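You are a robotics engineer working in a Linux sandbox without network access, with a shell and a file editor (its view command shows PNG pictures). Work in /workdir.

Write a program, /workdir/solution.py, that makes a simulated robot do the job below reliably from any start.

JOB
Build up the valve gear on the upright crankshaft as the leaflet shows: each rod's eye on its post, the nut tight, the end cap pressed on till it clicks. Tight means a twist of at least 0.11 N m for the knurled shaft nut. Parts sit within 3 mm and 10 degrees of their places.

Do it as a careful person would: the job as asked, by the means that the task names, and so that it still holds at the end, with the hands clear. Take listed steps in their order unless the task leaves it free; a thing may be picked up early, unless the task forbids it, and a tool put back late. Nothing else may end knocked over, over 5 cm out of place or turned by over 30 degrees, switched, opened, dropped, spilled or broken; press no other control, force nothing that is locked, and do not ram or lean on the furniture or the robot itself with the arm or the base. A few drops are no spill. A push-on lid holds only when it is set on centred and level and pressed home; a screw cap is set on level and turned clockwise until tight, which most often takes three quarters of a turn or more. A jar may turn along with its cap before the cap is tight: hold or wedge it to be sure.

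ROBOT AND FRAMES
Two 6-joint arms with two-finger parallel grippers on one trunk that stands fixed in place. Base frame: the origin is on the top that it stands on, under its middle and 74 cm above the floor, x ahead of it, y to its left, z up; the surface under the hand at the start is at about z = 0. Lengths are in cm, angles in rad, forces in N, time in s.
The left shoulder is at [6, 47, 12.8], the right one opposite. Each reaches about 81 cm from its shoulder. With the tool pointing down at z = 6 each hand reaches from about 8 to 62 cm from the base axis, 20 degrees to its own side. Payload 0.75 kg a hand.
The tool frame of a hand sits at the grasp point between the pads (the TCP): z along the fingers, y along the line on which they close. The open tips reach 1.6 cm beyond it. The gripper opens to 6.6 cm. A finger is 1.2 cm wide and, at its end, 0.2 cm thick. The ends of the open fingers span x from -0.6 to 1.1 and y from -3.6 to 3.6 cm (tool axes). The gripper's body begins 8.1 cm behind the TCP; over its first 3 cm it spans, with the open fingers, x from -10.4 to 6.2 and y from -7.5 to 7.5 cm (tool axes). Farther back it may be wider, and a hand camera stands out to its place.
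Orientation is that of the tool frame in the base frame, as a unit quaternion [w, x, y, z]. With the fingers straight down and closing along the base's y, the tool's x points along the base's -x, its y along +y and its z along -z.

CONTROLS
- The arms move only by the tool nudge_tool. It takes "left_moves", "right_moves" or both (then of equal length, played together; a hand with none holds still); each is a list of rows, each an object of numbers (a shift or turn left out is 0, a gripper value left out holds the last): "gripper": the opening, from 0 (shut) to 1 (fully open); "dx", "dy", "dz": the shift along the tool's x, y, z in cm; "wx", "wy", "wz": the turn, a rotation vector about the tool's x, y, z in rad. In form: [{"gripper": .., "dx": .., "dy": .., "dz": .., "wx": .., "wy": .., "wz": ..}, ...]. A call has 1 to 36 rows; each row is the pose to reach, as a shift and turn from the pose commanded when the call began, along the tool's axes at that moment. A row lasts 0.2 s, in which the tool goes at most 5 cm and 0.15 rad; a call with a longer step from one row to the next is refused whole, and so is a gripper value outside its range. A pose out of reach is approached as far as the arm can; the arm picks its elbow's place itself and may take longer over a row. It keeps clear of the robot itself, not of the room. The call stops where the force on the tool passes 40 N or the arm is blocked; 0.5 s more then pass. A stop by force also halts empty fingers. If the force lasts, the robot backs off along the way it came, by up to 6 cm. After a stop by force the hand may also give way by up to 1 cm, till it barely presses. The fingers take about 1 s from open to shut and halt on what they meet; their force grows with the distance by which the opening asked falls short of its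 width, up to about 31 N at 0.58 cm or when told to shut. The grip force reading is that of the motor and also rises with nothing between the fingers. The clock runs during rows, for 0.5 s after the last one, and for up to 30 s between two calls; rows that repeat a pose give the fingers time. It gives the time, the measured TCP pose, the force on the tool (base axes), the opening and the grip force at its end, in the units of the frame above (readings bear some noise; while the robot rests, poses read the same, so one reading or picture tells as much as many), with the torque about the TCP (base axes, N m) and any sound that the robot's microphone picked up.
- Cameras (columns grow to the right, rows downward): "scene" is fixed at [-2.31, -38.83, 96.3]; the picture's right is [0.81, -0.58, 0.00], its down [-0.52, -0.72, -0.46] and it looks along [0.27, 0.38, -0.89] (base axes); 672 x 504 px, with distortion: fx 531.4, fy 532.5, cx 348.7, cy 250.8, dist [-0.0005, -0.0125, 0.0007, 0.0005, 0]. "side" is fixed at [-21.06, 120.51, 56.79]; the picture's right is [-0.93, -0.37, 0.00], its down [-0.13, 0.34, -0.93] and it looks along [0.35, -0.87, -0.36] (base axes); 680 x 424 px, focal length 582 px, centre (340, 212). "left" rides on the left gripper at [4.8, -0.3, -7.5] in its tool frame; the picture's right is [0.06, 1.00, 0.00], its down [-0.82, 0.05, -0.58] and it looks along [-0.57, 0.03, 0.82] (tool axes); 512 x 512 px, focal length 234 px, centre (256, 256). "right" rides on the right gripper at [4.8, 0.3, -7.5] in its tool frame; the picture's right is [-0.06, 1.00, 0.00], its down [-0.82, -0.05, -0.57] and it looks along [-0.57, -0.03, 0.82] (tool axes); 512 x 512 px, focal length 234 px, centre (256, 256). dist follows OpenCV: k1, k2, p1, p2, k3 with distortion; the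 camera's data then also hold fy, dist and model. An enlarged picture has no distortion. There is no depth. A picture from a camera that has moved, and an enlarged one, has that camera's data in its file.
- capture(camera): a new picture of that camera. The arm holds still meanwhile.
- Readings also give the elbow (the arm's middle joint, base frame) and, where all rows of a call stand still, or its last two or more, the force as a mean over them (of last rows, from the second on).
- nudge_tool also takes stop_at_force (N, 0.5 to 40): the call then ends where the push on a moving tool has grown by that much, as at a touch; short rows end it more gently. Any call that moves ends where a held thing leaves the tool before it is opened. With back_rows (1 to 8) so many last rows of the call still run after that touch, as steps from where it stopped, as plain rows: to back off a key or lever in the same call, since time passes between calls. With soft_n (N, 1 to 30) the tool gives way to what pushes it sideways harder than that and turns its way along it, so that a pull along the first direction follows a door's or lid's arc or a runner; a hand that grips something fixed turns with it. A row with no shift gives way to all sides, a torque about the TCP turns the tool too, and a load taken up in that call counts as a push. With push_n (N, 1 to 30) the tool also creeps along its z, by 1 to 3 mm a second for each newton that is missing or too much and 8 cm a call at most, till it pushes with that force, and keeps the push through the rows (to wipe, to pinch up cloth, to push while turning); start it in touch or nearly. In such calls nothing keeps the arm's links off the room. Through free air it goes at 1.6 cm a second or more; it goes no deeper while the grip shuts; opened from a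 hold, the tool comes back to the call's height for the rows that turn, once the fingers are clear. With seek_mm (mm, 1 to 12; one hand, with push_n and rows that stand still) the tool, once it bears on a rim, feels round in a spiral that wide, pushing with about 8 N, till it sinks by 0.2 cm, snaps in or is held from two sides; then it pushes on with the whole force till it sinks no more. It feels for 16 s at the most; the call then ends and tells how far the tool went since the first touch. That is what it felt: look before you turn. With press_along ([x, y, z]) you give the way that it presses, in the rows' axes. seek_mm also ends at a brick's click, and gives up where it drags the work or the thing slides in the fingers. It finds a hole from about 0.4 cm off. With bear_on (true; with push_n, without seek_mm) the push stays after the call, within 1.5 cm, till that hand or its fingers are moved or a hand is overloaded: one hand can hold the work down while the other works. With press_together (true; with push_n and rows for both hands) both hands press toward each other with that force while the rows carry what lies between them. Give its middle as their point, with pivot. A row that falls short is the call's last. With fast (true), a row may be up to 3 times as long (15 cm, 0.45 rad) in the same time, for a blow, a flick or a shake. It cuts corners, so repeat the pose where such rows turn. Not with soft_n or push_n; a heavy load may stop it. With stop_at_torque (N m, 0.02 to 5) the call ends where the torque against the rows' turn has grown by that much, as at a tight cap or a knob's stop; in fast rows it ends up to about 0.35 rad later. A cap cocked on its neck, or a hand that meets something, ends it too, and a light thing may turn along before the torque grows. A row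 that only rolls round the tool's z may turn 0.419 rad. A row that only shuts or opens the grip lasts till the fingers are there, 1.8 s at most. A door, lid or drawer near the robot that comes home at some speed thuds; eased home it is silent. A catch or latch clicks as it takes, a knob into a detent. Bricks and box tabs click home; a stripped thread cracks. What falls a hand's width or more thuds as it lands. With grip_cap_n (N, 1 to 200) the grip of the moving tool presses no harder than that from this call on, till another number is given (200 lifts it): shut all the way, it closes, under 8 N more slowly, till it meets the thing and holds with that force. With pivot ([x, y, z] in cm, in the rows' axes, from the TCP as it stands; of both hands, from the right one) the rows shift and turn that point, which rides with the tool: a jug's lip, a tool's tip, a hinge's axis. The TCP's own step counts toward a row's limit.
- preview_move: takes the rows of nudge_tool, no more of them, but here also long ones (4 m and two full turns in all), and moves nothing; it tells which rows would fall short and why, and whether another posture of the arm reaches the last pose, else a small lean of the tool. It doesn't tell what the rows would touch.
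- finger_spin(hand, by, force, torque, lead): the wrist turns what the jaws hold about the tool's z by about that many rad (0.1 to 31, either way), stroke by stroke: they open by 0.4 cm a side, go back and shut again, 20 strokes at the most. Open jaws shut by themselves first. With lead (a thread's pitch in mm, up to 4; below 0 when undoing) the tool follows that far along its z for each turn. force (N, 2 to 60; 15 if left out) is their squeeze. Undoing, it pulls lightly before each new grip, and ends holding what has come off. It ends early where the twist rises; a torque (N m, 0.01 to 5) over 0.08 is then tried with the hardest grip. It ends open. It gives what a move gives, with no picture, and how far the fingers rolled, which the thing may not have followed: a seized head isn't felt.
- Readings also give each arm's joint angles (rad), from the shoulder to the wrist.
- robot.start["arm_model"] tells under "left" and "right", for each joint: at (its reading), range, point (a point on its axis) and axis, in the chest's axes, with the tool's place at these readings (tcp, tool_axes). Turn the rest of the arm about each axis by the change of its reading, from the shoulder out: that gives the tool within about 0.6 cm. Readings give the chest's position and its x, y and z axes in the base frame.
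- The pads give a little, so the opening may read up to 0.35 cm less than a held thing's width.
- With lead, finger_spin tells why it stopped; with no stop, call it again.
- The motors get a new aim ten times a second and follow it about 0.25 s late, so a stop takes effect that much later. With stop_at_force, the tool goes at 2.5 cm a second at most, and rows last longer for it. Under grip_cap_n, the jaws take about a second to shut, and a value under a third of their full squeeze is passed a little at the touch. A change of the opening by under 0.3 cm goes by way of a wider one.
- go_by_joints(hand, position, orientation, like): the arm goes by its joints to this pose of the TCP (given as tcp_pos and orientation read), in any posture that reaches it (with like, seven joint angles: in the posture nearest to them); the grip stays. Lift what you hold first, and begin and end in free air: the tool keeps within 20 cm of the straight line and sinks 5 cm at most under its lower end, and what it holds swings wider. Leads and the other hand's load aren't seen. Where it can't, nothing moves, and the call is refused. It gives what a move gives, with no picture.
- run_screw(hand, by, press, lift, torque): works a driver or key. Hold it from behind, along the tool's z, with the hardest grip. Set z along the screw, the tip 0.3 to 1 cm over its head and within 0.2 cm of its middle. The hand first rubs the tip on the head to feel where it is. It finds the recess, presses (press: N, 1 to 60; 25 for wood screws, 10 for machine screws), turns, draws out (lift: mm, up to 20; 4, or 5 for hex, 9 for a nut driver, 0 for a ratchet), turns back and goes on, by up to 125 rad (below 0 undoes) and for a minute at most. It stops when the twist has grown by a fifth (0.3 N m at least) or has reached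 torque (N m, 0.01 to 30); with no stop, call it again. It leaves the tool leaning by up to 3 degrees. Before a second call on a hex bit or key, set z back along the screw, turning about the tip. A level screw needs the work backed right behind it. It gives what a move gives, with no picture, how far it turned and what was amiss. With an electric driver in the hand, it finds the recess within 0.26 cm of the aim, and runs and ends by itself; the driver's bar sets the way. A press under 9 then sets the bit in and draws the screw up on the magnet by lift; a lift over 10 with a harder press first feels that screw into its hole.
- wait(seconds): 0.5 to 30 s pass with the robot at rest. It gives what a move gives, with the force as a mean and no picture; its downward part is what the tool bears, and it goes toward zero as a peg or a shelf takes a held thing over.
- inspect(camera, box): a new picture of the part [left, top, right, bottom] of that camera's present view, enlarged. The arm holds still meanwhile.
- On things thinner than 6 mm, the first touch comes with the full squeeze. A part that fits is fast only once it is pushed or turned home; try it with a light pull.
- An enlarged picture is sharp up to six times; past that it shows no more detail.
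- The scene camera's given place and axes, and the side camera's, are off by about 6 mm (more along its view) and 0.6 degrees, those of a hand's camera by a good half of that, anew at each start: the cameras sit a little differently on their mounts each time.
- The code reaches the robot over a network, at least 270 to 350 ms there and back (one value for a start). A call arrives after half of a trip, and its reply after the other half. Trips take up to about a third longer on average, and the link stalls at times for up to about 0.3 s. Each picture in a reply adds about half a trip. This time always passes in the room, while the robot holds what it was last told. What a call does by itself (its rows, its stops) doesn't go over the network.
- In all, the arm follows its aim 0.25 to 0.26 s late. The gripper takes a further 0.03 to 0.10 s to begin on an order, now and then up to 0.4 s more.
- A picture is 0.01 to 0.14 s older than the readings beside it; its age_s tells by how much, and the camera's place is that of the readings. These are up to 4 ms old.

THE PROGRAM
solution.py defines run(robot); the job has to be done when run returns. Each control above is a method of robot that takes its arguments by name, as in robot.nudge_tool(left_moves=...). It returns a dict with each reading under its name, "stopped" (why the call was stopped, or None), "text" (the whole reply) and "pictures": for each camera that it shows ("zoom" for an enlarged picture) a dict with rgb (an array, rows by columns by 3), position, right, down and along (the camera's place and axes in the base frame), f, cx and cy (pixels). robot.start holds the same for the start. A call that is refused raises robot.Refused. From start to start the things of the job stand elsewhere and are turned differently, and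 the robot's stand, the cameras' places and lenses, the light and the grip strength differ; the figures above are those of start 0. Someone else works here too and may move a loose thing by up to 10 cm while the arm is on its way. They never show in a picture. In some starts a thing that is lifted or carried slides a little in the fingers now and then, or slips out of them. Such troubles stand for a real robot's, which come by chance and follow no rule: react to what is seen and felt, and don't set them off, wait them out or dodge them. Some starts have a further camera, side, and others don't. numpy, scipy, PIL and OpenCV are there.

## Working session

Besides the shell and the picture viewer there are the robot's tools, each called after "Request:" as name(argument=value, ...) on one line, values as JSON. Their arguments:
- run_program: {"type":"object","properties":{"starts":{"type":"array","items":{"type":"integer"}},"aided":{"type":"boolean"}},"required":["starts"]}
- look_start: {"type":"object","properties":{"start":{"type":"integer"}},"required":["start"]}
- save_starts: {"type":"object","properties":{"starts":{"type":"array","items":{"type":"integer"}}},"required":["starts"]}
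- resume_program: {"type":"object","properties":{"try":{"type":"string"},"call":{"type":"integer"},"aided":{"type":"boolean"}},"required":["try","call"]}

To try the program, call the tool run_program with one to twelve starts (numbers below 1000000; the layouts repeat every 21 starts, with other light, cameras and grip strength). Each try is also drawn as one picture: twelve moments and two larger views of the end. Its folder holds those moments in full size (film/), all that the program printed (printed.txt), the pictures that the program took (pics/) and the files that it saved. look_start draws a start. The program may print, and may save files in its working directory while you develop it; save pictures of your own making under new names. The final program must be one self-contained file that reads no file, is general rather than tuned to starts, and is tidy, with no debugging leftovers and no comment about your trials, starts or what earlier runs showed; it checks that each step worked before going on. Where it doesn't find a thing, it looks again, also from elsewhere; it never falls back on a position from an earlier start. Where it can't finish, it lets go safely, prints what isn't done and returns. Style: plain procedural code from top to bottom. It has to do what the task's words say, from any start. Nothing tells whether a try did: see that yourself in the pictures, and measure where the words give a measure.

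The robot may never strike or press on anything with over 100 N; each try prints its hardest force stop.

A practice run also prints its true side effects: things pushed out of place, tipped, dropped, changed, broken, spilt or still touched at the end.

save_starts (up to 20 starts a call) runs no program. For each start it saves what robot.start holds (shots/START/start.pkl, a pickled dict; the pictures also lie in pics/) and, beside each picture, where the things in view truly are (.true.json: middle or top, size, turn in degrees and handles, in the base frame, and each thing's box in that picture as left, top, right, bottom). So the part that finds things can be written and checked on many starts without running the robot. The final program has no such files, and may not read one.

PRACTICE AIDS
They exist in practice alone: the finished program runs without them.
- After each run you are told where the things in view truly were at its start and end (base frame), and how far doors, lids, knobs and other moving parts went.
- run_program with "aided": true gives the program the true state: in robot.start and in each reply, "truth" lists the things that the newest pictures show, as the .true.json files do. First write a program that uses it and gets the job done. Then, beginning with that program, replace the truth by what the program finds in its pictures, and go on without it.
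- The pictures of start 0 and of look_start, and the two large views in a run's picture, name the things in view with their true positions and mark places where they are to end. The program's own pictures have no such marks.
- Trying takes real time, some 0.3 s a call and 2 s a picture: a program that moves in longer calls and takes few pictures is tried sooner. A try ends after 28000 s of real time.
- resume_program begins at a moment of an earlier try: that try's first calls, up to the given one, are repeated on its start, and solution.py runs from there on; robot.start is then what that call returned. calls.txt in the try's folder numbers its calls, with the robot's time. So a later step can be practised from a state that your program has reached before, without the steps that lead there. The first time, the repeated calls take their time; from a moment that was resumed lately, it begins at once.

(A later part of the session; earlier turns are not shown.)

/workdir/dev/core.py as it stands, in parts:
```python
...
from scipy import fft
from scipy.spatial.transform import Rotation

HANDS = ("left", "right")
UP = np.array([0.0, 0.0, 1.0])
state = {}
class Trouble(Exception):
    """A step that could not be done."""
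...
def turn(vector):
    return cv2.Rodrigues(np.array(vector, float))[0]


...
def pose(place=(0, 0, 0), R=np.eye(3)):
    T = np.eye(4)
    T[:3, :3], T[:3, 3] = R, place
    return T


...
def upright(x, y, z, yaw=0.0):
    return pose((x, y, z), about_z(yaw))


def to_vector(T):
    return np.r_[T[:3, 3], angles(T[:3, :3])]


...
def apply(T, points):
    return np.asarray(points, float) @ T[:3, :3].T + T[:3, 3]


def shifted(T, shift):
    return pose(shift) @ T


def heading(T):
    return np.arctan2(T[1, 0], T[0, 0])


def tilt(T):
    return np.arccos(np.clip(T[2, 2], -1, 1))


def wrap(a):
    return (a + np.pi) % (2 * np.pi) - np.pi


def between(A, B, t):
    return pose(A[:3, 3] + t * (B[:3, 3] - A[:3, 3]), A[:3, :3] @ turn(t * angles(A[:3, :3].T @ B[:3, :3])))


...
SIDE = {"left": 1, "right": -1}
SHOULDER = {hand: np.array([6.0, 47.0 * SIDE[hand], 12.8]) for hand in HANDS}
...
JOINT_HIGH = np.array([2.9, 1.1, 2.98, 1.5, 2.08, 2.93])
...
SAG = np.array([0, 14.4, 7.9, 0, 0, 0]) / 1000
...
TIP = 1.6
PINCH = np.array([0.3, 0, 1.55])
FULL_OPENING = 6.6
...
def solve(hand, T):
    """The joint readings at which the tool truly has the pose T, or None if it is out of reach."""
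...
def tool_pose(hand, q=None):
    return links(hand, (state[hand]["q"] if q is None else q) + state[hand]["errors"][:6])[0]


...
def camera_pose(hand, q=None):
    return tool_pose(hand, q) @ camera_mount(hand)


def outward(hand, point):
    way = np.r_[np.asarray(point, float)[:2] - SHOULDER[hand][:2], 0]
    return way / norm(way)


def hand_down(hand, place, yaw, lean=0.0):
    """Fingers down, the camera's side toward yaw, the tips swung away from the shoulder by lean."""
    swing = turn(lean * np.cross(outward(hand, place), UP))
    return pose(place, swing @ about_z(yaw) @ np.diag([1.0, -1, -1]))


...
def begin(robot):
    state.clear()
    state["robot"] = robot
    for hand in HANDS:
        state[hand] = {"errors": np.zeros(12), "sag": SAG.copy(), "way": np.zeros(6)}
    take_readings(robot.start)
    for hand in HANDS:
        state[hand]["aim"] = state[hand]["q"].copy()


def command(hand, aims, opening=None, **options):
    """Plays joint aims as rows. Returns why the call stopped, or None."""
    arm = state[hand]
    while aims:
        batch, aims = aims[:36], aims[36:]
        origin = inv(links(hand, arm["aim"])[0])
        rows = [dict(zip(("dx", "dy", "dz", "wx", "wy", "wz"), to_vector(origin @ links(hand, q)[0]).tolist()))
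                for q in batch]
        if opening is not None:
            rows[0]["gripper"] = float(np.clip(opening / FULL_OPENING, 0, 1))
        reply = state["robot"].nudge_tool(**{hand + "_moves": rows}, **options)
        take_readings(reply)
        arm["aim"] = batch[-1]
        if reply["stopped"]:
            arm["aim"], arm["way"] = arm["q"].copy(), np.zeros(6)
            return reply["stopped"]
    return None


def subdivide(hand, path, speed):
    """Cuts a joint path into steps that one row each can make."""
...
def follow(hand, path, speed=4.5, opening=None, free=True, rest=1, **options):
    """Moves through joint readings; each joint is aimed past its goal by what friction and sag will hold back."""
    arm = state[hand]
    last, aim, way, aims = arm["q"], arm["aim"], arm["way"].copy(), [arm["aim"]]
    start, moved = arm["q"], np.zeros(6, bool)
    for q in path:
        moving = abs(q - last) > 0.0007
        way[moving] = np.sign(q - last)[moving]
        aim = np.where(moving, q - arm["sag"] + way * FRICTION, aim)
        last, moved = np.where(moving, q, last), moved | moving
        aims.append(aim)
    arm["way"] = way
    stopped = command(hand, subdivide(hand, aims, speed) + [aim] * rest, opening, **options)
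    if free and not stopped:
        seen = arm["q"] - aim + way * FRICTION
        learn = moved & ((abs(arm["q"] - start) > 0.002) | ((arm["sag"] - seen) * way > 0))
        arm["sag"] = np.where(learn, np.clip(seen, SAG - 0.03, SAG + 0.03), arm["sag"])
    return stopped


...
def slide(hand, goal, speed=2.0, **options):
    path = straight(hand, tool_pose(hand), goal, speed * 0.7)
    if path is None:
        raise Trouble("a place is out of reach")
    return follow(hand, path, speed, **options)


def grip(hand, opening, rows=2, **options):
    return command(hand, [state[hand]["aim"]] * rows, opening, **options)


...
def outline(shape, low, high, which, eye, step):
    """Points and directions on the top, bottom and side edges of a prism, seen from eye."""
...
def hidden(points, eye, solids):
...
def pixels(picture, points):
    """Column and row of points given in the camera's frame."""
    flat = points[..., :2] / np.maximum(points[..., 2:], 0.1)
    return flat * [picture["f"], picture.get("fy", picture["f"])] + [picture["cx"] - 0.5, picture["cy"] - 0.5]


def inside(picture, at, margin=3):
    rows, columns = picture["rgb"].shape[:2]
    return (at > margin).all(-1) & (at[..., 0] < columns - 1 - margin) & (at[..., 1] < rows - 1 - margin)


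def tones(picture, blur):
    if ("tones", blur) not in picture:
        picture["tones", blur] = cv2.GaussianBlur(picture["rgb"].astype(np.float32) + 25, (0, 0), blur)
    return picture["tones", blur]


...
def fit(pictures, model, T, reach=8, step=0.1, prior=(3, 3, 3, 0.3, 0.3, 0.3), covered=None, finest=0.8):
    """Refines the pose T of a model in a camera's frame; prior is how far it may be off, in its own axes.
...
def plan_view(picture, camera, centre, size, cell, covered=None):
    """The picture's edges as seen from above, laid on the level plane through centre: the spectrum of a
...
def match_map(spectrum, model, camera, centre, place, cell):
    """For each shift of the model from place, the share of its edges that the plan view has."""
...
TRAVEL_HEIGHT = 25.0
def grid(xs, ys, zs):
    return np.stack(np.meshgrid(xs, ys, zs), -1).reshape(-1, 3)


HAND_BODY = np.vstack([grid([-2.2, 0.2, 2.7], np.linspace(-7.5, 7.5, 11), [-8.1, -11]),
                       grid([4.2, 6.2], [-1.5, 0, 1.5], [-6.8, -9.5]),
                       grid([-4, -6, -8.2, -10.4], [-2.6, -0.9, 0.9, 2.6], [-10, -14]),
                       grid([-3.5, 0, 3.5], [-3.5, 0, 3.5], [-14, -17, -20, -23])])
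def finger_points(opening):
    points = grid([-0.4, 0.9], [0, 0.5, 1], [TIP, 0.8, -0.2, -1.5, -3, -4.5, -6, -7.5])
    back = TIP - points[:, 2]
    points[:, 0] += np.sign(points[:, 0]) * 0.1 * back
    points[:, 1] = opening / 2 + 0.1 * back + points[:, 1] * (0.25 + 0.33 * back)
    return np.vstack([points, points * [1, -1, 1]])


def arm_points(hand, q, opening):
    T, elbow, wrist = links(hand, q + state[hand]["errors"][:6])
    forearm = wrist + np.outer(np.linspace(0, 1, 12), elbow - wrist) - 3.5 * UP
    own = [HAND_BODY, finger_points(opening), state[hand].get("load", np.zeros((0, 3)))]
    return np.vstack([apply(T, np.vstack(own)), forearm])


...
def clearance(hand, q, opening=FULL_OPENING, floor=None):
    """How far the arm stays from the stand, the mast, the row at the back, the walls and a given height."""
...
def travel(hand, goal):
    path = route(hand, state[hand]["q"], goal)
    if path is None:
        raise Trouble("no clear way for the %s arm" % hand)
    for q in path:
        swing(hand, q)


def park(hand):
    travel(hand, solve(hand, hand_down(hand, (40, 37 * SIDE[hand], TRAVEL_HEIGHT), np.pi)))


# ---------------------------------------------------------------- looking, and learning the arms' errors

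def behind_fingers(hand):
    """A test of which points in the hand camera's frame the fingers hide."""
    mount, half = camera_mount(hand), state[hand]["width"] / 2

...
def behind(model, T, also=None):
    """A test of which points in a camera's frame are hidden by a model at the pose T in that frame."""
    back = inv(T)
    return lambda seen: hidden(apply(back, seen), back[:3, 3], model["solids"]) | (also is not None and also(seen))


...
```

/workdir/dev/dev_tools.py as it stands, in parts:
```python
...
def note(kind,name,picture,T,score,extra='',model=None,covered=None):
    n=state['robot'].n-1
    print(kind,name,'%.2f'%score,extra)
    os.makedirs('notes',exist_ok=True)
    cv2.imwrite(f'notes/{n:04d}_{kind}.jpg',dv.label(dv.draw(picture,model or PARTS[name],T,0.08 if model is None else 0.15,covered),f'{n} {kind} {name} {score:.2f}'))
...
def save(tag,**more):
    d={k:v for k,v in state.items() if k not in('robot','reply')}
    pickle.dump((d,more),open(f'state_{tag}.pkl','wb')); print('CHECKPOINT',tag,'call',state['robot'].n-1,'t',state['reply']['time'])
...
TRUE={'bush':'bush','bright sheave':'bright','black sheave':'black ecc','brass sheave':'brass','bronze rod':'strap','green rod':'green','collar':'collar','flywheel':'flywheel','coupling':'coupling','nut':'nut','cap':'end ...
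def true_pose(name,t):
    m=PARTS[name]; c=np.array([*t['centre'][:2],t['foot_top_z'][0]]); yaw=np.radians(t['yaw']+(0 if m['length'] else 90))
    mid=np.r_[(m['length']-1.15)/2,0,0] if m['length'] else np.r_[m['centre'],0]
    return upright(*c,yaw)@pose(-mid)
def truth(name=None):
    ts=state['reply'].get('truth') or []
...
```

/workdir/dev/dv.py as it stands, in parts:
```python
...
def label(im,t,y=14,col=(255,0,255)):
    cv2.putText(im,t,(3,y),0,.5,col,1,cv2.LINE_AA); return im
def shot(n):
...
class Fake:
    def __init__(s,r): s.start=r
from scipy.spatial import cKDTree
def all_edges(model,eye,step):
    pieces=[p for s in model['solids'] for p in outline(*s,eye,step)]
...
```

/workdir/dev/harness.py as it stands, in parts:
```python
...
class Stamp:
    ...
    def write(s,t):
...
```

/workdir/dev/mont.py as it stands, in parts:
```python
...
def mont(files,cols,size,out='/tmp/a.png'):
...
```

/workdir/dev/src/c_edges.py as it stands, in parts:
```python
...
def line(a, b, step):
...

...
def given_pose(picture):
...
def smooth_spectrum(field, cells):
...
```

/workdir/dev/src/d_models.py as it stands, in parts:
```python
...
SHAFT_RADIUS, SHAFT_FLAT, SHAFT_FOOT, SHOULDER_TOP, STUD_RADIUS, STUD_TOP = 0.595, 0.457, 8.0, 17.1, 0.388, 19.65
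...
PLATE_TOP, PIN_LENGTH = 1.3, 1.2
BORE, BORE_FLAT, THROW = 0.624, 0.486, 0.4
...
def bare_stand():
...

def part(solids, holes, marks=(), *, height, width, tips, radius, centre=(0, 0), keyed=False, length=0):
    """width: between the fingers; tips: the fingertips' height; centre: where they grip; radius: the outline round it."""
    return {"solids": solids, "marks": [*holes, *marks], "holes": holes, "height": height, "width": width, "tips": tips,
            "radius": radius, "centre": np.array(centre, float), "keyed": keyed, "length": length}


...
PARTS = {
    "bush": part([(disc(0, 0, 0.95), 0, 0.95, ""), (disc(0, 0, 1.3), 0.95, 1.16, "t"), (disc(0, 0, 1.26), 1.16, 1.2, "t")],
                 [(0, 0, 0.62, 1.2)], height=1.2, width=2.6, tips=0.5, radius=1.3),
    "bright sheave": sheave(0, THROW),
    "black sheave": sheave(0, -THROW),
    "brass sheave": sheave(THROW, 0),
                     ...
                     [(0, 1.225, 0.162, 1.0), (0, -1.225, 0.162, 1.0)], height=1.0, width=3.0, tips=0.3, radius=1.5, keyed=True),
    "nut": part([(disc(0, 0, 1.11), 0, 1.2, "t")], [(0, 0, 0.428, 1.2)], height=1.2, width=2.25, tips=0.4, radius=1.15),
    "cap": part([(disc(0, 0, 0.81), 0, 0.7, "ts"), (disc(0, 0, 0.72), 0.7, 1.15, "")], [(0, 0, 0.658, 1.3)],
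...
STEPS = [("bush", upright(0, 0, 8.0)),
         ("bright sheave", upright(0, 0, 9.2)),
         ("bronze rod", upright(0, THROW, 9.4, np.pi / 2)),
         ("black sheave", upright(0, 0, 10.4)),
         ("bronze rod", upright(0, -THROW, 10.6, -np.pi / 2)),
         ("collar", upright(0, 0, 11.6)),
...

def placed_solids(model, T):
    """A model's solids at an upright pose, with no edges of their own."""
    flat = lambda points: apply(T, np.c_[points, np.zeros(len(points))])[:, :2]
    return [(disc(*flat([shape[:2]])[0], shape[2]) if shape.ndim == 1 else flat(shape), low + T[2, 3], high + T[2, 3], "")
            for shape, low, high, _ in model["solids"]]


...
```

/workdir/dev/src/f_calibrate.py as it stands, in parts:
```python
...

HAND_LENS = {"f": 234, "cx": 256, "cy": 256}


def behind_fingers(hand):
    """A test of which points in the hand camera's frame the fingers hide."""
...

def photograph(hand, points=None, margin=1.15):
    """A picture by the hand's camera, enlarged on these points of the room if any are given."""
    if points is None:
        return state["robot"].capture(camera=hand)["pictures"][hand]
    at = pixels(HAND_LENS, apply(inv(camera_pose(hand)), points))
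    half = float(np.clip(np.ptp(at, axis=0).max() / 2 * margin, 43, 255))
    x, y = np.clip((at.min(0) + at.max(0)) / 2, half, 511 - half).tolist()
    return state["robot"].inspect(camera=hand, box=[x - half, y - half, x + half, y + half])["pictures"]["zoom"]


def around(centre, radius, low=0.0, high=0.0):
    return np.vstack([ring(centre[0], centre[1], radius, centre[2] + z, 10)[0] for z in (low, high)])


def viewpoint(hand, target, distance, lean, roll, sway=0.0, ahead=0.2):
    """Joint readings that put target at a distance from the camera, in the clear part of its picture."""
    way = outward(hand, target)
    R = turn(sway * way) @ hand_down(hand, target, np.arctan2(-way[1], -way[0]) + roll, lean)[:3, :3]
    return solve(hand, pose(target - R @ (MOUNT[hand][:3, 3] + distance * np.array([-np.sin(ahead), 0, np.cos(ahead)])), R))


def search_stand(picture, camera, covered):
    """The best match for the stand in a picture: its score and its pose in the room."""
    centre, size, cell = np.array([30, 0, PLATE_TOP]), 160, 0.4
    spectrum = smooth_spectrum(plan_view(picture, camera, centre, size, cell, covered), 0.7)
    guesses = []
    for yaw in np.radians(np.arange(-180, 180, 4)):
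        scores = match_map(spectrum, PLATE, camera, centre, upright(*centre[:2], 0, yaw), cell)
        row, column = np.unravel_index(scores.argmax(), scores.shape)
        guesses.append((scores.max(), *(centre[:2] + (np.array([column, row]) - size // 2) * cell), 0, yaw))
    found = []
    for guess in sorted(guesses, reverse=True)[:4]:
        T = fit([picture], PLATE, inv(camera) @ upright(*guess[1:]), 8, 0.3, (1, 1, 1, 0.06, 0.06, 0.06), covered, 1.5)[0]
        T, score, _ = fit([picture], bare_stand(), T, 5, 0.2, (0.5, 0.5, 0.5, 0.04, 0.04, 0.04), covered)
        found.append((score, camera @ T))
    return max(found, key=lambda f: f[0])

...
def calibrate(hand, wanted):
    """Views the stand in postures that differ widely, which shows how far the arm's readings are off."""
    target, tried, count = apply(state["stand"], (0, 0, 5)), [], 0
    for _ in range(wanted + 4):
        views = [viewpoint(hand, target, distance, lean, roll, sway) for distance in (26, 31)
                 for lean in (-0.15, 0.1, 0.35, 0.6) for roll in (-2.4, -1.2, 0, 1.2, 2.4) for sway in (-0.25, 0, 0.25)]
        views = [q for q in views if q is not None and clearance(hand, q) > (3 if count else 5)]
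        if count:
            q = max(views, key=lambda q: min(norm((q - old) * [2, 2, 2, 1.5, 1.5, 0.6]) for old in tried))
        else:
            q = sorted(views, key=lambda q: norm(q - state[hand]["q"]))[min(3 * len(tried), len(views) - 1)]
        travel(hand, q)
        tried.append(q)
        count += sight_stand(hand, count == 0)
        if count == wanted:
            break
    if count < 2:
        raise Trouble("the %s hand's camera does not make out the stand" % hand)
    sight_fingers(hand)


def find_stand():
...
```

```bash
cd /workdir; python3 - <<'E'
p='dev/src/f_calibrate.py'; s=open(p).read()
s=s.replace('''HAND_LENS = {"f": 234, "cx": 256, "cy": 256}


''','').replace('pixels(HAND_LENS, apply','pixels(state[hand]["lens"], apply')
open(p,'w').write(s)
p='dev/src/b_arm.py'; s=open(p).read()
s=s.replace('''state[hand] = {"errors": np.zeros(12), "sag": SAG.copy(), "way": np.zeros(6)}''','''state[hand] = {"errors": np.zeros(12), "sag": SAG.copy(), "way": np.zeros(6), "holds": None, "bias": np.zeros(3),
                       "lens": {key: robot.start["pictures"][hand][key] for key in ("f", "cx", "cy")}}''')
s=s.replace('''    """Plays joint aims as rows. Returns why the call stopped, or None."""''','''    """Plays joint aims as rows."""''')
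s=s.replace('''        if reply["stopped"]:
            arm["aim"], arm["way"] = arm["q"].copy(), np.zeros(6)
            return reply["stopped"]
    return None
''','''        check_stop(hand)
''')
s=s.replace('''def command(hand, aims''','''def lose_aim(hand):
    state[hand]["aim"], state[hand]["way"] = state[hand]["q"] - state[hand]["sag"], np.zeros(6)


def check_stop(hand):
    if state["reply"]["stopped"]:
        lose_aim(hand)
        raise Trouble("the %s arm was stopped: %s" % (hand, state["reply"]["stopped"]))


def command(hand, aims''')
s=s.replace('''    stopped = command(hand, subdivide(hand, aims, speed) + [aim] * rest, opening, **options)
    if free and not stopped:''','''    command(hand, subdivide(hand, aims, speed) + [aim] * rest, opening, **options)
    if free:''').replace('''arm["sag"])
    return stopped
''','''arm["sag"])
''')
s=s.replace('''    if reply["stopped"]:
        arm["aim"] = arm["q"].copy()
        raise Trouble("the %s arm met something: %s" % (hand, reply["stopped"]))
''','''    check_stop(hand)
''').replace("    return follow(hand, path, speed, **options)","    follow(hand, path, speed, **options)").replace("    return command(hand, [state","    command(hand, [state")
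open(p,'w').write(s)
p='dev/src/e_travel.py'; s=open(p).read()
s=s.replace('''    own = [HAND_BODY, finger_points(opening), state[hand].get("load", np.zeros((0, 3)))]
''','''    own = [HAND_BODY, finger_points(opening)]
    if state[hand]["holds"]:
        own.append(outline_points(state[hand]["holds"], state[hand]["held"]))
''')
s=s.replace('''def park(hand):
    travel(hand, solve(hand, hand_down(hand, (40, 37 * SIDE[hand], TRAVEL_HEIGHT), np.pi)))
''','''def park(hand):
    home = hand_down(hand, (40, 37 * SIDE[hand], TRAVEL_HEIGHT), np.pi)
    if norm((tool_pose(hand) - home)[:3, 3]) > 4:
        travel(hand, solve(hand, home))


def make_way(hand):
    park(HANDS[1 - HANDS.index(hand)])
''')
open(p,'w').write(s)
p='dev/src/f_calibrate.py'; s=open(p).read()
a=s.index("def around("); b=s.index("def viewpoint")
s=s[:a]+s[b:]
s=s.replace('''    target, tried, count = apply(state["stand"], (0, 0, 5)), [], 0
''','''    target, tried, count = apply(state["stand"], (0, 0, 5)), [], 0
    make_way(hand)
''')
open(p,'w').write(s)
p='dev/src/d_models.py'; s=open(p).read()
s=s.replace('''def placed_solids(''','''def around(centre, radius, low=0.0, high=0.0):
    points = np.c_[np.cos(np.arange(10) * np.pi / 5), np.sin(np.arange(10) * np.pi / 5), np.zeros(10)] * radius + centre
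    return np.vstack([points + UP * low, points + UP * high])


def outline_points(name, T):
    model = PARTS[name]
    if model["length"]:
        return apply(T, np.vstack([around((0, 0, 0), 2.4, 0, 0.9), around((model["length"], 0, 0), 0.7, 0, 0.9)]))
    return apply(T, around((*model["centre"], 0), model["radius"], 0, model["height"]))


def gap_to_part(name, T, points):
    """How far points on the table (x, y) lie outside a part's outline."""
    model = PARTS[name]
    x, y = apply(inv(T), np.c_[points, np.zeros(len(points))]).T[:2]
    if model["length"]:
        return np.minimum(np.hypot(x, y) - 2.5, np.hypot(x - np.clip(x, 0, model["length"]), y) - 0.7)
    return np.hypot(x - model["centre"][0], y - model["centre"][1]) - model["radius"]


def middle(name, T):
    return apply(T, (*PARTS[name]["centre"], 0))


def placed_solids(''')
open(p,'w').write(s)
E
cat > dev/src/g_survey.py <<'E'

# ---------------------------------------------------------------- finding and measuring the parts

def flat_direction(picture, model, T):
    """The turn about its axis that brings a bore's flat to where the picture has it, and how clear that is."""
    a, radii = np.radians(np.arange(0, 360, 3)), np.arange(0.42, 0.7, 0.01)
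    points = np.stack([np.outer(np.cos(a), radii), np.outer(np.sin(a), radii), np.full((120, len(radii)), model["height"])], -1)
    view = np.log(cv2.remap(tones(picture, 1.4), pixels(picture, apply(T, points)).astype(np.float32), None, cv2.INTER_LINEAR))
    slope = norm(np.gradient(view, axis=1), axis=2)
    slope = slope / (slope.max(1, keepdims=True) + 0.02)
    span = np.arange(-11, 12)
    columns = np.rint((BORE_FLAT / np.cos(np.radians(3 * span)) - 0.42) / 0.01).astype(int)
    rows = (np.arange(120)[:, None] + 60 + span) % 120
    scores = (slope[rows, columns] - slope[:, 18:23].max(1)[rows]).mean(1)
    return wrap(a[scores.argmax()]), scores.max()


def measure(picture, camera, name, guess, span, turns, prior, covered=None):
    """Searches round a guess for a part, up to span away and at the given turns; returns its pose and score."""
    model = PARTS[name]
    local, centre = inv(guess) @ camera, np.r_[model["centre"], model["height"]]
    size = 160
    cell = max(2.2 * (span + model["radius"]) / size, 0.04)
    spectrum = smooth_spectrum(plan_view(picture, local, centre, size, cell, covered), max(0.7, 0.05 / cell))
    ticks = (np.arange(size) - size // 2) * cell
    near = np.hypot(*np.meshgrid(ticks, ticks)) <= span
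    found = []
    for yaw in turns if model["centre"].any() or name == "coupling" else [0]:
        place = pose(centre) @ upright(0, 0, 0, yaw) @ pose(-centre)
        scores = match_map(spectrum, model, local, centre, place, cell) * near
        row, column = np.unravel_index(scores.argmax(), scores.shape)
        found.append((scores.max(), shifted(place, (ticks[column], ticks[row], 0))))
    T = inv(local) @ max(found, key=lambda f: f[0])[1]
    scale = picture["f"] / T[2, 3]
    step = max(0.04, 5 / scale)
    T, score, _ = fit([picture], model, T, np.clip(0.1 * scale, 4, 14), step, prior, covered, 2.0)
    if model["keyed"] and not model["centre"].any() and len(turns) > 12:
        T = T @ upright(0, 0, 0, flat_direction(picture, model, T)[0])
    T, score, _ = fit([picture], model, T, 4, step, prior, covered)
    return camera @ T, score


def note_clutter(picture, camera, covered, centre, half):
    """Notes where on the table the picture shows edges: rims, parts and other things that lie there."""
    size, cell, centre = int(half / 0.125) * 2, 0.125, np.r_[centre[:2], 0.8]
    rows, columns = np.nonzero(abs(plan_view(picture, camera, centre, size, cell, covered)) > 0.75)
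    old = state["clutter"]
    seen = apply(inv(camera), np.c_[old, np.full(len(old), centre[2])])
    renewed = inside(picture, pixels(picture, seen)) & ~covered(seen) & (abs(old - centre[:2]).max(1) < half)
    state["clutter"] = np.vstack([old[~renewed], (np.c_[columns, rows] - size // 2) * cell + centre[:2]])


def overlook(target, half, turned=0.0):
    """Brings a hand's camera over a place on the table; returns the hand and its picture, or None."""
    views = []
    for hand in HANDS:
        for lean in (0, 0.2, -0.25, 0.4, -0.5, 0.6):
            for roll in (0, 0.8, -0.8):
                q = viewpoint(hand, target, 32, lean, roll + turned, 0, 0.12)
                if q is not None and clearance(hand, q, floor=15) > 2.5:
                    views.append((abs(lean) + 0.1 * abs(roll) + 0.01 * norm(target - SHOULDER[hand]), hand, q))
    if not views:
        return None
    _, hand, q = min(views, key=lambda view: view[0])
    make_way(hand)
    if state[hand]["width"] < FULL_OPENING - 0.3:
        grip(hand, FULL_OPENING)
    travel(hand, q)
    picture = photograph(hand, around(target, half), 1.0)
    note_clutter(picture, camera_pose(hand), behind_fingers(hand), target, half)
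    return hand, picture
E
cat > dev/src/h_handle.py <<'E'

# ---------------------------------------------------------------- picking up and putting down

HOVER = 5.0
OVER_STUD = STUD_TOP + 1.9


def opening_for(name):
    return min(PARTS[name]["width"] + 1.2, FULL_OPENING)


def held_pose(hand, q=None):
    return tool_pose(hand, q) @ state[hand]["held"]


def at_height(T, z):
    return shifted(T, UP * (z - T[2, 3]))


def eased(hand, T, held, most=0.16):
    """Joint readings that hold a part at T, tipped away from the shoulder no more than the arm's reach requires."""
    for lean in np.arange(0, most + 0.001, 0.02):
        R = turn(lean * np.cross(outward(hand, T[:3, 3]), UP))
        q = solve(hand, pose(T[:3, 3], R @ T[:3, :3]) @ inv(held))
        if q is not None:
            return q
    return None


def delivery(hand, index, held):
    """The pose in which the hand can set a part that it holds this way on its seat, or None."""
    name, seat = STEPS[index]
    seat = state["stand"] @ seat
    if not PARTS[name]["keyed"]:
        way = -outward(hand, seat[:3, 3])
        seat = seat @ upright(0, 0, 0, np.arctan2(way[1], way[0]) - heading(seat @ inv(held)))
    rod = PARTS[name]["length"] > 0
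    level_from = seat[2, 3] + 2 if rod else max(seat[2, 3], SHOULDER_TOP) + 0.5
    path = [eased(hand, seat, held, 0), eased(hand, at_height(seat, level_from), held, 0.04),
            eased(hand, at_height(seat, OVER_STUD), held)]
    if any(q is None or abs(q[5]) > JOINT_HIGH[5] - 0.08 for q in path) or rod and held[0, 0] < 0:
        return None
    return seat


def column_is_clear(hand, T, opening):
    """Whether the tool can go straight between T and its hovering place above."""
    path = [solve(hand, shifted(T, UP * rise)) for rise in (-0.5, HOVER)]
    return all(q is not None and abs(q[5]) < JOINT_HIGH[5] - 0.04 and clearance(hand, q, opening) > 0.6 for q in path)


def grasp_pose(hand, name, T, yaw, lean):
    model = PARTS[name]
    place = apply(T, (*model["centre"], model["tips"] + 0.5 * abs(np.sin(lean))))
    R = hand_down(hand, place, yaw, lean)[:3, :3]
    return pose(place - R @ PINCH, R)


def grips(hand, item, leans):
    """Tool poses in which the hand can take a loose part, each with its cost, the best first."""
    name, T = item["name"], item["pose"]
    model, way, found = PARTS[name], outward(hand, middle(name, T)), []
    near = state["clutter"][norm(state["clutter"] - middle(name, T)[:2], axis=1) < 7]
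    near = near[gap_to_part(name, T, near) > 0.4]
    if model["length"]:
        yaws = heading(T) + np.array([0, np.pi])
    else:
        yaws = np.arctan2(way[1], way[0]) + np.radians(np.arange(0, 360, 10))
    for lean in leans:
        for yaw in yaws:
            goal = grasp_pose(hand, name, T, yaw, lean)
            if column_is_clear(hand, goal, opening_for(name)):
                landing = apply(goal, [(PINCH[0], s * (opening_for(name) / 2 + 0.3), TIP) for s in (1, -1)])
                clutter = np.exp(-((near[:, None] - landing[:, :2]) ** 2).sum(2) / 1.2).sum() / 20
                slant = 3 * abs(lean) + 10 * abs(goal[2, 1])
                shunned = sum(3 * np.cos(yaw - old) ** 8 for old in item.get("failed", []))
                change = to_vector(inv(tool_pose(hand)) @ shifted(goal, UP * HOVER))
                stay = 0.4 * (norm(change[:3]) < 4 and norm(change[3:]) < 0.12)
                found.append((clutter + slant + shunned + 0.15 * abs(solve(hand, goal)[5]) - stay, goal))
    return sorted(found, key=lambda f: f[0])


def direct_grip(item, index):
    """The best hand and tool pose for taking a part straight to its seat, or None."""
    found = []
    for hand in HANDS:
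        far = norm((state["stand"][:3, 3] - SHOULDER[hand])[:2])
        for cost, goal in grips(hand, item, [0]) if far < 59 else []:
            if delivery(hand, index, inv(goal) @ item["pose"]) is not None:
                found.append((cost + 0.3 * max(far - 50, 0), hand, goal))
                break
    return min(found, key=lambda f: f[0])[1:] if found else None


def any_grip(item):
    found = [(cost, hand, goal) for hand in HANDS
             for cost, goal in grips(hand, item, [0, 0.15, -0.15, 0.3, -0.3, 0.45, -0.45, 0.6])[:1]]
    if not found:
        raise Trouble("the %s lies out of reach" % item["name"])
    return min(found, key=lambda f: f[0])[1:]


def reach_to(hand, goal, tolerance, tries=3, speed=2.0):
    """Goes straight to goal and takes up what friction has left."""
    for _ in range(tries):
        slide(hand, goal, speed)
        if norm((tool_pose(hand) - goal)[:3, 3]) < tolerance:
            return


def look_at_part(hand, item):
    """Measures a loose part from close by. Returns whether it is there."""
    name, guess, camera, covered = item["name"], item["pose"], camera_pose(hand), behind_fingers(hand)
    centre, radius = middle(name, guess), PARTS[name]["radius"] + 2.2
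    picture = photograph(hand, np.vstack([around(centre, min(radius, 5)), outline_points(name, guess)]), 1.05)
    turns = np.radians(np.arange(0, 360, 4 if PARTS[name]["length"] else 10))
    T, score = measure(picture, camera, name, guess, 2.0, turns, (0.3, 0.3, 0.3, 0.01, 0.01, 0.1), covered)
    note('look',name,picture,inv(camera)@T,score,to_vector(inv(guess)@T),covered=covered)
    note_clutter(picture, camera, covered, centre, radius + 1)
    if score < PARTS[name]["least"]:
        return False
    item["pose"] = upright(*T[:3, 3], heading(T))
    return True


def look_at_held(hand, on_stand=False):
    """Measures how the part sits in the fingers and notes it."""
    name, guess, camera = state[hand]["holds"], held_pose(hand), camera_pose(hand)
    picture, covered = photograph(hand, outline_points(name, guess), 1.2), behind_fingers(hand)
    if on_stand:
        covered = behind(bare_stand(), inv(camera) @ state["stand"], covered)
    T, score = measure(picture, camera, name, guess, 0.8, np.radians(np.arange(-20, 21, 4)), (0.3, 0.3, 0.3, 0.1, 0.1, 0.1), covered)
    note('held',name,picture,inv(camera)@T,score,to_vector(inv(guess)@T),covered=covered)
    if score < PARTS[name]["least"]:
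        raise Trouble("the %s is not seen in the fingers" % name)
    state[hand]["held"] = inv(tool_pose(hand)) @ T


def take(hand, item, goal):
    name = item["name"]
    slide(hand, shifted(goal, UP * 1.7), opening=opening_for(name))
    reach_to(hand, shifted(goal, UP * 1.7), 0.25, 2 * (norm((tool_pose(hand) - goal)[:2, 3]) > 0.25))
    reach_to(hand, goal, 0.15, 3, 1.0)
    print('at grasp',(tool_pose(hand)-goal)[:3,3])
    if (tool_pose(hand) - goal)[2, 3] > 0.3:
        item.setdefault("failed", []).append(heading(goal))
        raise Trouble("the fingers do not get down beside the %s" % name)
    grip(hand, 0)
    print('width',state[hand]['width'])
    if not -0.45 < state[hand]["width"] - PARTS[name]["width"] < 0.2:
        item.setdefault("failed", []).append(heading(goal))
        raise Trouble("the fingers did not close on the %s" % name)
    state[hand].update(holds=name, held=inv(goal) @ item["pose"])
    state["loose"] = [other for other in state["loose"] if other is not item]
    state["clutter"] = state["clutter"][gap_to_part(name, item["pose"], state["clutter"]) > 0.6]
    slide(hand, shifted(tool_pose(hand), UP * HOVER))


def open_fingers(hand):
    name, state[hand]["holds"] = state[hand]["holds"], None
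    grip(hand, opening_for(name))


def free_spots(name):
    """Poses for a part on the bare table or a tray's floor, the roomiest and handiest first."""
    taken = cKDTree(np.vstack([state["clutter"], apply(state["stand"], grid(np.arange(-5, 8), np.arange(-9, 10), [0]))[:, :2],
                               *[outline_points(item["name"], item["pose"])[:, :2] for item in state["loose"]]]))
    found = []
    for x, y, _ in grid(np.arange(10, 47, 2.0), np.arange(-36, 37, 2.0), [0]):
        for yaw in np.radians(np.arange(0, 360, 30)):
            T = upright(x, y, 0, yaw) @ pose(-np.r_[PARTS[name]["centre"], 0])
            room = min(taken.query(np.vstack([outline_points(name, T)[:, :2], (x, y)]))[0].min(), 2.5)
            if room < 0.8 and not PARTS[name]["length"]:
                break
            if room > 0.8:
                found.append((max(norm((x, y) - SHOULDER[hand][:2]) for hand in HANDS) / 10 - room, T))
    return [T for _, T in sorted(found, key=lambda f: f[0])]


def set_down(hand, index):
    """Puts the held part where a hand can take it on to its seat."""
    name, held = state[hand]["holds"], state[hand]["held"]
    for T in free_spots(name):
        if column_is_clear(hand, T @ inv(held), opening_for(name)) and direct_grip({"name": name, "pose": T}, index):
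            break
    else:
        raise Trouble("there is no free place for the %s" % name)
    travel(hand, solve(hand, at_height(T, HOVER) @ inv(held)))
    look_at_held(hand)
    slide(hand, at_height(T, 1.2) @ inv(state[hand]["held"]))
    slide(hand, at_height(T, -0.35) @ inv(state[hand]["held"]), 0.6, free=False)
    T = held_pose(hand)
    print('set down at',T[:3,3],tilt(T))
    if T[2, 3] > 0.9:
        state["clutter"] = np.vstack([state["clutter"], outline_points(name, T)[:, :2]])
        raise Trouble("something lies where the %s was to go" % name)
    open_fingers(hand)
    state["loose"].append({"name": name, "pose": upright(*T[:2, 3], np.clip(T[2, 3], 0, 0.4), heading(T))})
    slide(hand, shifted(tool_pose(hand), UP * HOVER))


def hover_over(item, index):
    """Brings a hand over a loose part and measures it. Returns the hand, its grasp and whether that leads to the seat."""
    seen = False
    for _ in range(5):
        direct = direct_grip(item, index)
        hand, goal = direct or any_grip(item)
        change = to_vector(inv(tool_pose(hand)) @ shifted(goal, UP * HOVER))
        if seen and norm(change[:3]) < 3 and norm(change[3:]) < 0.5:
            return hand, goal, direct is not None
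        make_way(hand)
        if state[hand]["width"] < min(opening_for(item["name"]) + 2, FULL_OPENING) - 0.3:
            grip(hand, FULL_OPENING)
        travel(hand, solve(hand, shifted(goal, UP * HOVER)))
        seen = look_at_part(hand, item)
        if not seen:
            state["loose"] = [other for other in state["loose"] if other is not item]
            state["lost"] = middle(item["name"], item["pose"])
            raise Trouble("the %s is not where it was seen" % item["name"])
    raise Trouble("no way to take the %s" % item["name"])


def fetch(index):
    """Takes up the part of a step so that it can be put on; returns the hand that holds it."""
    for _ in range(3):
        item = find(STEPS[index][0])
        hand, goal, direct = hover_over(item, index)
        print('take',item['name'],hand,'direct',direct,item['pose'][:3,3],'lean %.2f'%np.arccos(-goal[2,2]))
        take(hand, item, goal)
        if direct:
            return hand
        look_at_held(hand)
        set_down(hand, index)
    raise Trouble("the %s cannot be brought within reach" % STEPS[index][0])
E
cat > dev/src/j_assemble.py <<'E'

# ---------------------------------------------------------------- putting the parts on

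FEEL_ROUND = [(0, 0, 0)] * 2 + [(r * np.cos(a), r * np.sin(a), 0) for r in (0.16, 0.3) for a in np.radians([0, 120, 240, 60, 180, 300])]
LOWEST_TIPS = STUD_TOP - 9.3


def carry(hand, goal, speed=0.8, **options):
    """Moves the held part straight to goal."""
    start = held_pose(hand)
    count = int(norm((goal - start)[:3, 3]) / speed) + 1
    path = [eased(hand, between(start, goal, (i + 1) / count), state[hand]["held"], 0.24) for i in range(count)]
    if any(q is None for q in path):
        raise Trouble("a place on the stand is out of reach")
    follow(hand, path, 1.5 * speed, **options)


def trimmed(hand, goal):
    """Joint readings that bring the held part to the place and heading of goal, by the shoulder and the wrist alone."""
    def miss(q):
        T = held_pose(hand, q)
        return np.r_[(T - goal)[:3, 3], wrap(heading(T) - heading(goal))]

    q, free = state[hand]["q"].copy(), [1, 3, 4, 5]
    for _ in range(3):
        J = np.array([(miss(q + 1e-5 * np.eye(6)[i]) - miss(q)) / 1e-5 for i in free]).T
        q[free] -= np.linalg.solve(J, miss(q))
    return q


def peck(hand, goal, depth, tolerance):
    """Aims the wrist so that the part will pass through goal, then lowers it by the shoulder to depth below that."""
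    for _ in range(3):
        now, q = state[hand]["q"], trimmed(hand, goal)
        if norm((q - now)[3:] * [20, 20, 5]) < tolerance:
            break
        follow(hand, [np.r_[now[:3], q[3:]]], 1.0)
    print('  aim',((trimmed(hand, goal)-state[hand]["q"])[3:]*[20,20,5]),_)
    q = state[hand]["q"].copy()
    q[1] = trimmed(hand, shifted(goal, -UP * depth))[1]
    follow(hand, [q], 0.35, free=False, rest=2)


def pass_edge(hand, seat, edge, through, tolerance):
    """Lowers the held part past the height of an edge to the height through, feeling round if it is held up."""
    for offset in FEEL_ROUND:
        goal = shifted(at_height(seat, edge), state[hand]["bias"] + offset)
        carry(hand, shifted(goal, UP * 0.5))
        peck(hand, goal, edge - through + 0.5, tolerance)
        print('peck',edge,offset,(held_pose(hand)-at_height(seat,0))[:3,3],state['reply'][hand+'_ft_force'])
        if held_pose(hand)[2, 3] < through:
            return
        carry(hand, at_height(held_pose(hand), edge + 0.6))
        look_at_held(hand, True)
    raise Trouble("the %s does not go on" % state[hand]["holds"])


def lower_to(hand, seat, z):
    """Slides the held part down the shaft to the height z."""
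    while held_pose(hand)[2, 3] > z + 0.45:
        before = held_pose(hand)[2, 3]
        carry(hand, shifted(at_height(seat, max(z, before - 3)), state[hand]["bias"]), free=False)
        if held_pose(hand)[2, 3] > before - 0.2:
            raise Trouble("the %s jams on the way down" % state[hand]["holds"])


def is_seated(name, T, seat):
    turned = abs(wrap(heading(T) - heading(seat))) * PARTS[name]["keyed"]
    return norm((T - seat)[:2, 3]) < 0.3 and abs((T - seat)[2, 3]) < 0.35 and tilt(T) < 0.12 and turned < 0.15


def look_at_seat(hand, name, seat):
    """Measures the part that should be on its seat; returns its pose, or None if it is not seen."""
    camera = camera_pose(hand)
    picture = photograph(hand, outline_points(name, seat), 1.3)
    covered = behind(bare_stand(), inv(camera) @ state["stand"], behind_fingers(hand))
    T, score = measure(picture, camera, name, seat, 0.5, np.radians([-4, 0, 4]), (0.2, 0.2, 0.3, 0.03, 0.03, 0.1), covered)
    note('seat',name,picture,inv(camera)@T,score,to_vector(inv(seat)@T),covered=covered)
    return T if score > PARTS[name]["least"] else None


def withdraw(hand):
    """Raises the open hand over the top of the stud."""
    carry(hand, at_height(held_pose(hand), OVER_STUD), 2.0)


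def bring_over_stud(hand, index):
    travel(hand, eased(hand, at_height(delivery(hand, index, state[hand]["held"]), OVER_STUD), state[hand]["held"]))
    look_at_held(hand)
    seat = delivery(hand, index, state[hand]["held"])
    if seat is None:
        raise Trouble("the %s has shifted in the fingers" % STEPS[index][0])
    return seat


def slip_on(hand, index):
    """Puts a ring or a rod on the shaft and takes it down to its seat."""
    name, seat = STEPS[index][0], bring_over_stud(hand, index)
    z = seat[2, 3]
    if PARTS[name]["length"]:
        carry(hand, shifted(at_height(seat, z + 2.2), state[hand]["bias"]), 1.5)
        look_at_held(hand, True)
        pass_edge(hand, seat, z + PIN_LENGTH, z + 0.65, 0.05)
        lowest = z
    else:
        pass_edge(hand, seat, STUD_TOP, STUD_TOP - 0.5, 0.1)
        pass_edge(hand, seat, SHOULDER_TOP, SHOULDER_TOP - 0.4, 0.06)
        state[hand]["bias"] += 0.6 * ((held_pose(hand) - seat)[:3, 3] * [1, 1, 0] - state[hand]["bias"])
        lowest = max(z, LOWEST_TIPS - PARTS[name]["tips"])
    lower_to(hand, seat, lowest)
    if lowest == z:
        carry(hand, shifted(seat, state[hand]["bias"] - UP * 0.6), 0.4, free=False, rest=2)
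    print('bottom',(held_pose(hand)-seat)[:3,3],state['reply'][hand+'_ft_force'])
    look_at_held(hand, True)
    if not is_seated(name, held_pose(hand), seat) and lowest == z:
        print('NOT SEATED',to_vector(inv(seat)@held_pose(hand)))
    open_fingers(hand)
    look_at_seat(hand, name, seat)
    withdraw(hand)
E
python3 - <<'E'
p='/workdir/dev/src/f_calibrate.py'; s=open(p).read()
s=s.replace('''def photograph(''','''def behind(model, T, also):
    """A test of which points in a camera's frame are hidden by a model at the pose T, or by what another test knows."""
    back = inv(T)
    return lambda seen: hidden(apply(back, seen), back[:3, 3], model["solids"]) | also(seen)


def photograph(''')
open(p,'w').write(s)
p='/workdir/dev/src/a_geometry.py'; s=open(p).read()
s=s.replace("from scipy.spatial.transform","from scipy.spatial import cKDTree\nfrom scipy.spatial.transform")
open(p,'w').write(s)
p='/workdir/dev/src/d_models.py'; s=open(p).read()
s=s.replace('keyed=False, length=0):','keyed=False, length=0, least=0.55):').replace('"length": length}','"length": length, "least": least}')
s=s.replace("tips=0.4, radius=1.15)","tips=0.4, radius=1.15, least=0.4)")
open(p,'w').write(s)
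E
python3 dev/build.py
cat > dev/aided.py <<'E'
"""Development only: stands in for the detection with the truth, and collects survey pictures."""
import core, pickle, numpy as np
from core import *
from dev_tools import *
def kind(t):
    for n,k in TRUE.items():
        if k in t['name'] and 'size' in t and t['size'][0]<11 and 'tray' not in t['name']: return n
def all_truth():
    r=state['robot'].capture(camera='scene'); return r['truth']
def collect():
    shots=[]; seen={}
    for y in (-33.5,-15.5,2.5,20.5,38.5):
        for x in ((15,33,51) if int(y+33.5)%36==0 else (51,33,15)):
            v=overlook(np.array([x,y,0.5]),14)
            if v is None: print('no view',x,y); continue
            h,p=v; tr=state['robot'].latest['truth']
            shots.append(dict(hand=h,pic={k:a for k,a in p.items() if isinstance(k,str)},cam=camera_pose(h),target=(x,y),errors=state[h]['errors'],width=state[h]['width'],truth=tr,stand=state['stand']))
            for t in tr: seen[(t['name'],tuple(t['centre']))]=t
    pickle.dump(shots,open('survey.pkl','wb'))
    state['loose']=[dict(name=kind(t),pose=true_pose(kind(t),t)) for t in seen.values() if kind(t)]
    print('loose',len(state['loose']))
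def find(name):
    items=[i for i in state['loose'] if i['name']==name]
    if not items:
        v=overlook(state.get('lost',state['stand'][:3,3])*[1,1,0],14); tr=state['robot'].latest['truth']+all_truth()
        print('REFIND',[(t['name'],t['centre'],t['tilt']) for t in tr if kind(t)==name])
        tr=[t for t in tr if kind(t)==name and t['centre'][2]<3]
        if not tr: raise Trouble('no '+name)
        items=[dict(name=name,pose=true_pose(name,tr[0]))]; state['loose']+=items
    return items[0]
core.find=find
def recover():
    for h in HANDS:
        T=tool_pose(h); name=state[h]['holds']
        if name and state[h]['width']<PARTS[name]['width']-0.6 or name and 'left the' in str(state['reply']['stopped']):
            state['lost']=T[:3,3]; state['robot'].wait(seconds=1.5); print('SLIP',name,T[:3,3],[(t['centre'],t['tilt']) for t in all_truth() if kind(t)==name]); state[h]['holds']=None
        elif name: raise Trouble('still holding')
        if T[2,3]<22:
            grip(h,min(6.6,max(state[h]['width'],2)+1)); near=norm((T-state['stand'])[:2,3])<6
            if near and T[2,3]>8: withdraw(h)
            else: slide(h,shifted(T,UP*4))
def steps(lo,hi):
    for index in range(lo,hi):
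        for attempt in range(4):
            try:
                h=fetch(index); save('held%d'%index,hand=h); slip_on(h,index); print('DONE',index,truth(STEPS[index][0])); save('done%d'%index); break
            except Trouble as e:
                print('TROUBLE',e,'|',state['reply']['text'][:200].replace('\n',' ')); recover()
        else: raise Trouble('gave up')
def setup(robot):
    begin(robot); find_stand(); S=state['stand'][:3,3]
    main='left' if S[1]>0 else 'right'; other='right' if main=='left' else 'left'
    calibrate(main,6); calibrate(other,5); print('stand',state['stand'][:3,3],heading(state['stand']))
E
cat > solution.py <<'E'
import sys; sys.path.insert(0,'/workdir/dev')
import core, harness
from core import *
from aided import *
def main(robot):
    setup(robot); collect(); save('survey'); steps(0,11)
    h=fetch(11); save('held11',hand=h); seat=bring_over_stud(h,11); save('over11',hand=h)
def run(robot): harness.wrap(main,robot)
E
cat > /tmp/t.py <<'E'
import sys; sys.path.insert(0,'/workdir/dev')
from dv import *
import aided,time
from dev_tools import *
for n in range(21):
    r,th=shot(n); begin(Fake(r)); st=[t for t in th if 'stand' in t['name']][0]
    state.update(stand=upright(st['centre'][0]-1.5,st['centre'][1],0),back=51.5,clutter=np.zeros((0,2)))
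    state['loose']=[dict(name=aided.kind(t),pose=true_pose(aided.kind(t),t)) for t in th if aided.kind(t)]
    out=[]; t0=time.time(); used=[]
    for i,(name,_) in enumerate(STEPS):
        its=[it for it in state['loose'] if it['name']==name]
        if not its: out.append('?'); continue
        it=its[0]; state['loose']=[o for o in state['loose'] if o is not it]
        d=direct_grip(it,i)
        if d: out.append(d[0][0].upper()); continue
        try: h,g=any_grip(it)
        except Trouble: out.append('!!'+name+str(it['pose'][:2,3])); continue
        held=inv(g)@it['pose']
        for k,T in enumerate(free_spots(name)):
            if column_is_clear(h,T@inv(held),opening_for(name)) and direct_grip(dict(name=name,pose=T),i): out.append('%s%.2f/%.2f(%.0f,%.0f)#%d'%(h[0],np.arccos(-g[2,2]),g[2,1],*middle(name,T)[:2],k)); break
        else: out.append('NOSPOT')
    print(n,st['centre'][:2],' '.join(out),'%.0fs'%(time.time()-t0))
E
python3 /tmp/t.py
```

```text
0 [30.5, 9.5] L L L L L L r0.45/0.00(20,0)#1 L L r0.15/-0.00(10,0)#9 r0.30/-0.10(10,0)#0 r0.00/0.00(10,0)#9 r0.00/0.00(10,0)#8 6s
1 [30.5, 4.5] l0.60/0.00(10,0)#0 L L l0.15/0.05(10,0)#0 L r0.45/-0.00(10,0)#6 r0.00/0.00(10,0)#2 L l0.15/-0.00(10,0)#5 r0.00/0.00(10,0)#10 r0.00/0.00(10,0)#0 L r0.45/0.00(10,0)#0 8s
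2 [30.5, 9.5] L l0.15/-0.00(10,0)#4 L L L r0.00/0.00(10,0)#1 r0.00/0.00(10,0)#1 L r0.00/0.00(10,0)#0 L r0.00/0.00(10,0)#0 L L 4s
3 [30.5, 9.5] L L L L L L r0.00/0.00(10,0)#4 L l0.30/0.00(10,0)#0 r0.00/0.00(10,0)#0 r0.45/0.00(10,0)#0 r0.00/0.00(10,0)#2 L 5s
4 [30.5, -0.5] L L L L l0.00/0.00(12,0)#14 R R L R r0.30/0.00(10,0)#4 R R R 2s
5 [30.5, 9.5] L l0.60/0.00(10,0)#0 L L L r0.00/0.00(10,0)#8 L L r0.00/0.00(10,0)#0 L r0.00/0.00(10,0)#0 r0.45/-0.00(10,0)#0 r0.00/0.00(10,0)#7 6s
6 [30.5, 4.5] L L l0.15/0.14(10,0)#4 L L r0.00/0.00(10,0)#0 L L r0.00/0.00(10,0)#0 r0.30/-0.00(10,0)#0 r0.00/0.00(10,0)#3 r0.00/0.00(10,0)#2 r0.00/0.00(10,0)#0 9s
7 [30.5, 9.5] L L L L L r0.00/0.00(18,0)#0 l0.15/0.00(18,0)#0 L r0.00/0.00(18,0)#1 r0.00/0.00(18,2)#0 r0.15/0.00(18,0)#0 L r0.00/0.00(10,0)#6 5s
8 [30.5, 9.5] L L L l0.45/0.00(10,0)#5 L r0.00/0.00(10,0)#6 L L r0.00/0.00(10,0)#9 r0.00/0.00(10,0)#3 l0.15/0.00(10,0)#1 r0.00/0.00(10,0)#5 L 5s
9 [30.5, 9.5] L l0.15/-0.00(18,0)#0 L !!black sheave[55.698 15.635] L L l0.30/0.00(18,0)#0 L L r0.00/0.00(18,0)#0 L r0.00/0.00(10,0)#7 r0.15/0.00(10,0)#1 6s
10 [30.5, -10.5] l0.00/0.00(10,0)#2 l0.00/0.00(10,0)#0 l0.00/0.00(10,-2)#4 l0.00/0.00(10,0)#2 R R R l0.00/0.00(10,0)#5 R r0.15/0.00(10,0)#0 R R R 5s
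11 [25.5, 9.5] L L L L L r0.15/-0.00(10,2)#7 r0.45/0.00(10,0)#0 L r0.00/0.00(10,2)#8 r0.00/0.00(10,2)#6 L r0.00/0.00(10,0)#1 L 6s
12 [30.5, 9.5] L L L L l0.00/0.00(18,0)#2 r0.00/0.00(18,0)#1 L l0.45/-0.25(18,0)#2 L l0.15/0.00(12,0)#12 r0.00/0.00(10,0)#9 r0.00/0.00(10,0)#1 r0.00/0.00(10,0)#0 7s
13 [30.5, 9.5] l0.60/-0.19(10,0)#7 L L L L l0.15/-0.00(10,0)#5 r0.00/0.00(10,0)#0 L r0.00/0.00(10,0)#3 r0.00/0.00(10,0)#0 r0.00/0.00(10,0)#5 r0.45/-0.00(10,0)#0 r0.00/0.00(10,0)#2 8s
14 [30.5, -0.5] R L L L l0.00/0.00(10,-4)#0 R r0.30/-0.00(10,-6)#0 L R R !!coupling[  9.4 -35.3] R R 3s
15 [30.5, 9.5] L L L L L l0.30/0.00(10,0)#8 r0.00/0.00(10,0)#0 L r0.00/0.00(10,0)#0 r0.15/0.00(12,0)#12 L r0.00/0.00(10,0)#6 L 5s
16 [30.5, 9.5] L L L L L r0.00/0.00(10,0)#7 r0.00/0.00(10,0)#5 l0.15/-0.07(12,0)#15 r0.00/0.00(10,0)#0 r0.00/0.00(10,0)#9 r0.00/0.00(10,0)#5 L L 8s
17 [30.5, 9.5] L L L l0.15/-0.00(10,2)#5 L L L l0.30/-0.24(10,0)#7 r0.15/-0.00(10,0)#4 r0.00/0.00(10,0)#0 L r0.00/0.00(10,0)#0 L 6s
18 [30.5, 9.5] L L l0.45/-0.26(10,0)#6 L L r0.00/0.00(10,0)#2 L L r0.00/0.00(10,0)#2 r0.00/0.00(10,0)#0 r0.00/0.00(10,0)#1 r0.15/0.00(10,0)#0 r0.30/-0.00(10,0)#4 6s
19 [30.5, 9.5] l0.45/0.00(10,0)#0 L L L l0.00/0.00(12,0)#14 r0.00/0.00(10,0)#8 L L L r0.00/0.00(10,0)#1 L r0.00/0.00(10,0)#8 r0.00/0.00(10,0)#0 6s
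20 [30.5, 9.5] L L L L L r0.00/0.00(10,0)#3 r0.00/0.00(10,0)#7 l0.00/0.00(12,0)#14 L r0.00/0.00(10,0)#8 r0.15/-0.00(10,0)#8 r0.00/0.00(10,0)#3 L 7s
```

```bash
cd /workdir; cat > /tmp/t.py <<'E'
import sys; sys.path.insert(0,'/workdir/dev')
from dv import *
names=set()
ims=[]
for n in range(21):
    r,th=shot(n)
    for t in th: names.add(t['name'])
    if n in (1,4,9,10,13,16,11,5,19):
        p=r['pictures']['scene']; cam=given_pose(p); st=[t for t in th if 'stand' in t['name']][0]['centre']
        xs,ys=np.meshgrid(np.arange(55,-55,-0.2),np.arange(80,-5,-0.2))
        P=np.stack([ys,xs,0*xs],-1); at=pixels(p,apply(inv(cam),P)).astype(np.float32)
        im=cv2.remap(p['rgb'][:,:,::-1],at,None,cv2.INTER_LINEAR)
        for x in range(0,80,10): cv2.line(im,(0,(80-x)*5),(549,(80-x)*5),(255,0,0) if x==50 else (120,120,120),1)
        for y in range(-50,51,10): cv2.line(im,((55-y)*5,0),((55-y)*5,424),(255,0,0) if y==0 else (120,120,120),1)
        ims.append(label(im,f'{n} {st[:2]}'))
print(names); mont(ims,3,550)
E
python3 /tmp/t.py
```

```text
{'green pump rod', 'bronze bearing bush', 'crankshaft stand', 'yellow duster', 'bronze strap rod', 'black eccentric sheave', 'bright eccentric sheave', 'brass pump sheave', 'flanged steel collar', 'valve gear leaflet', 'shallow grey tray', 'solid flywheel', 'black drive coupling', 'shallow red tray', 'domed end cap', 'knurled shaft nut'}
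```

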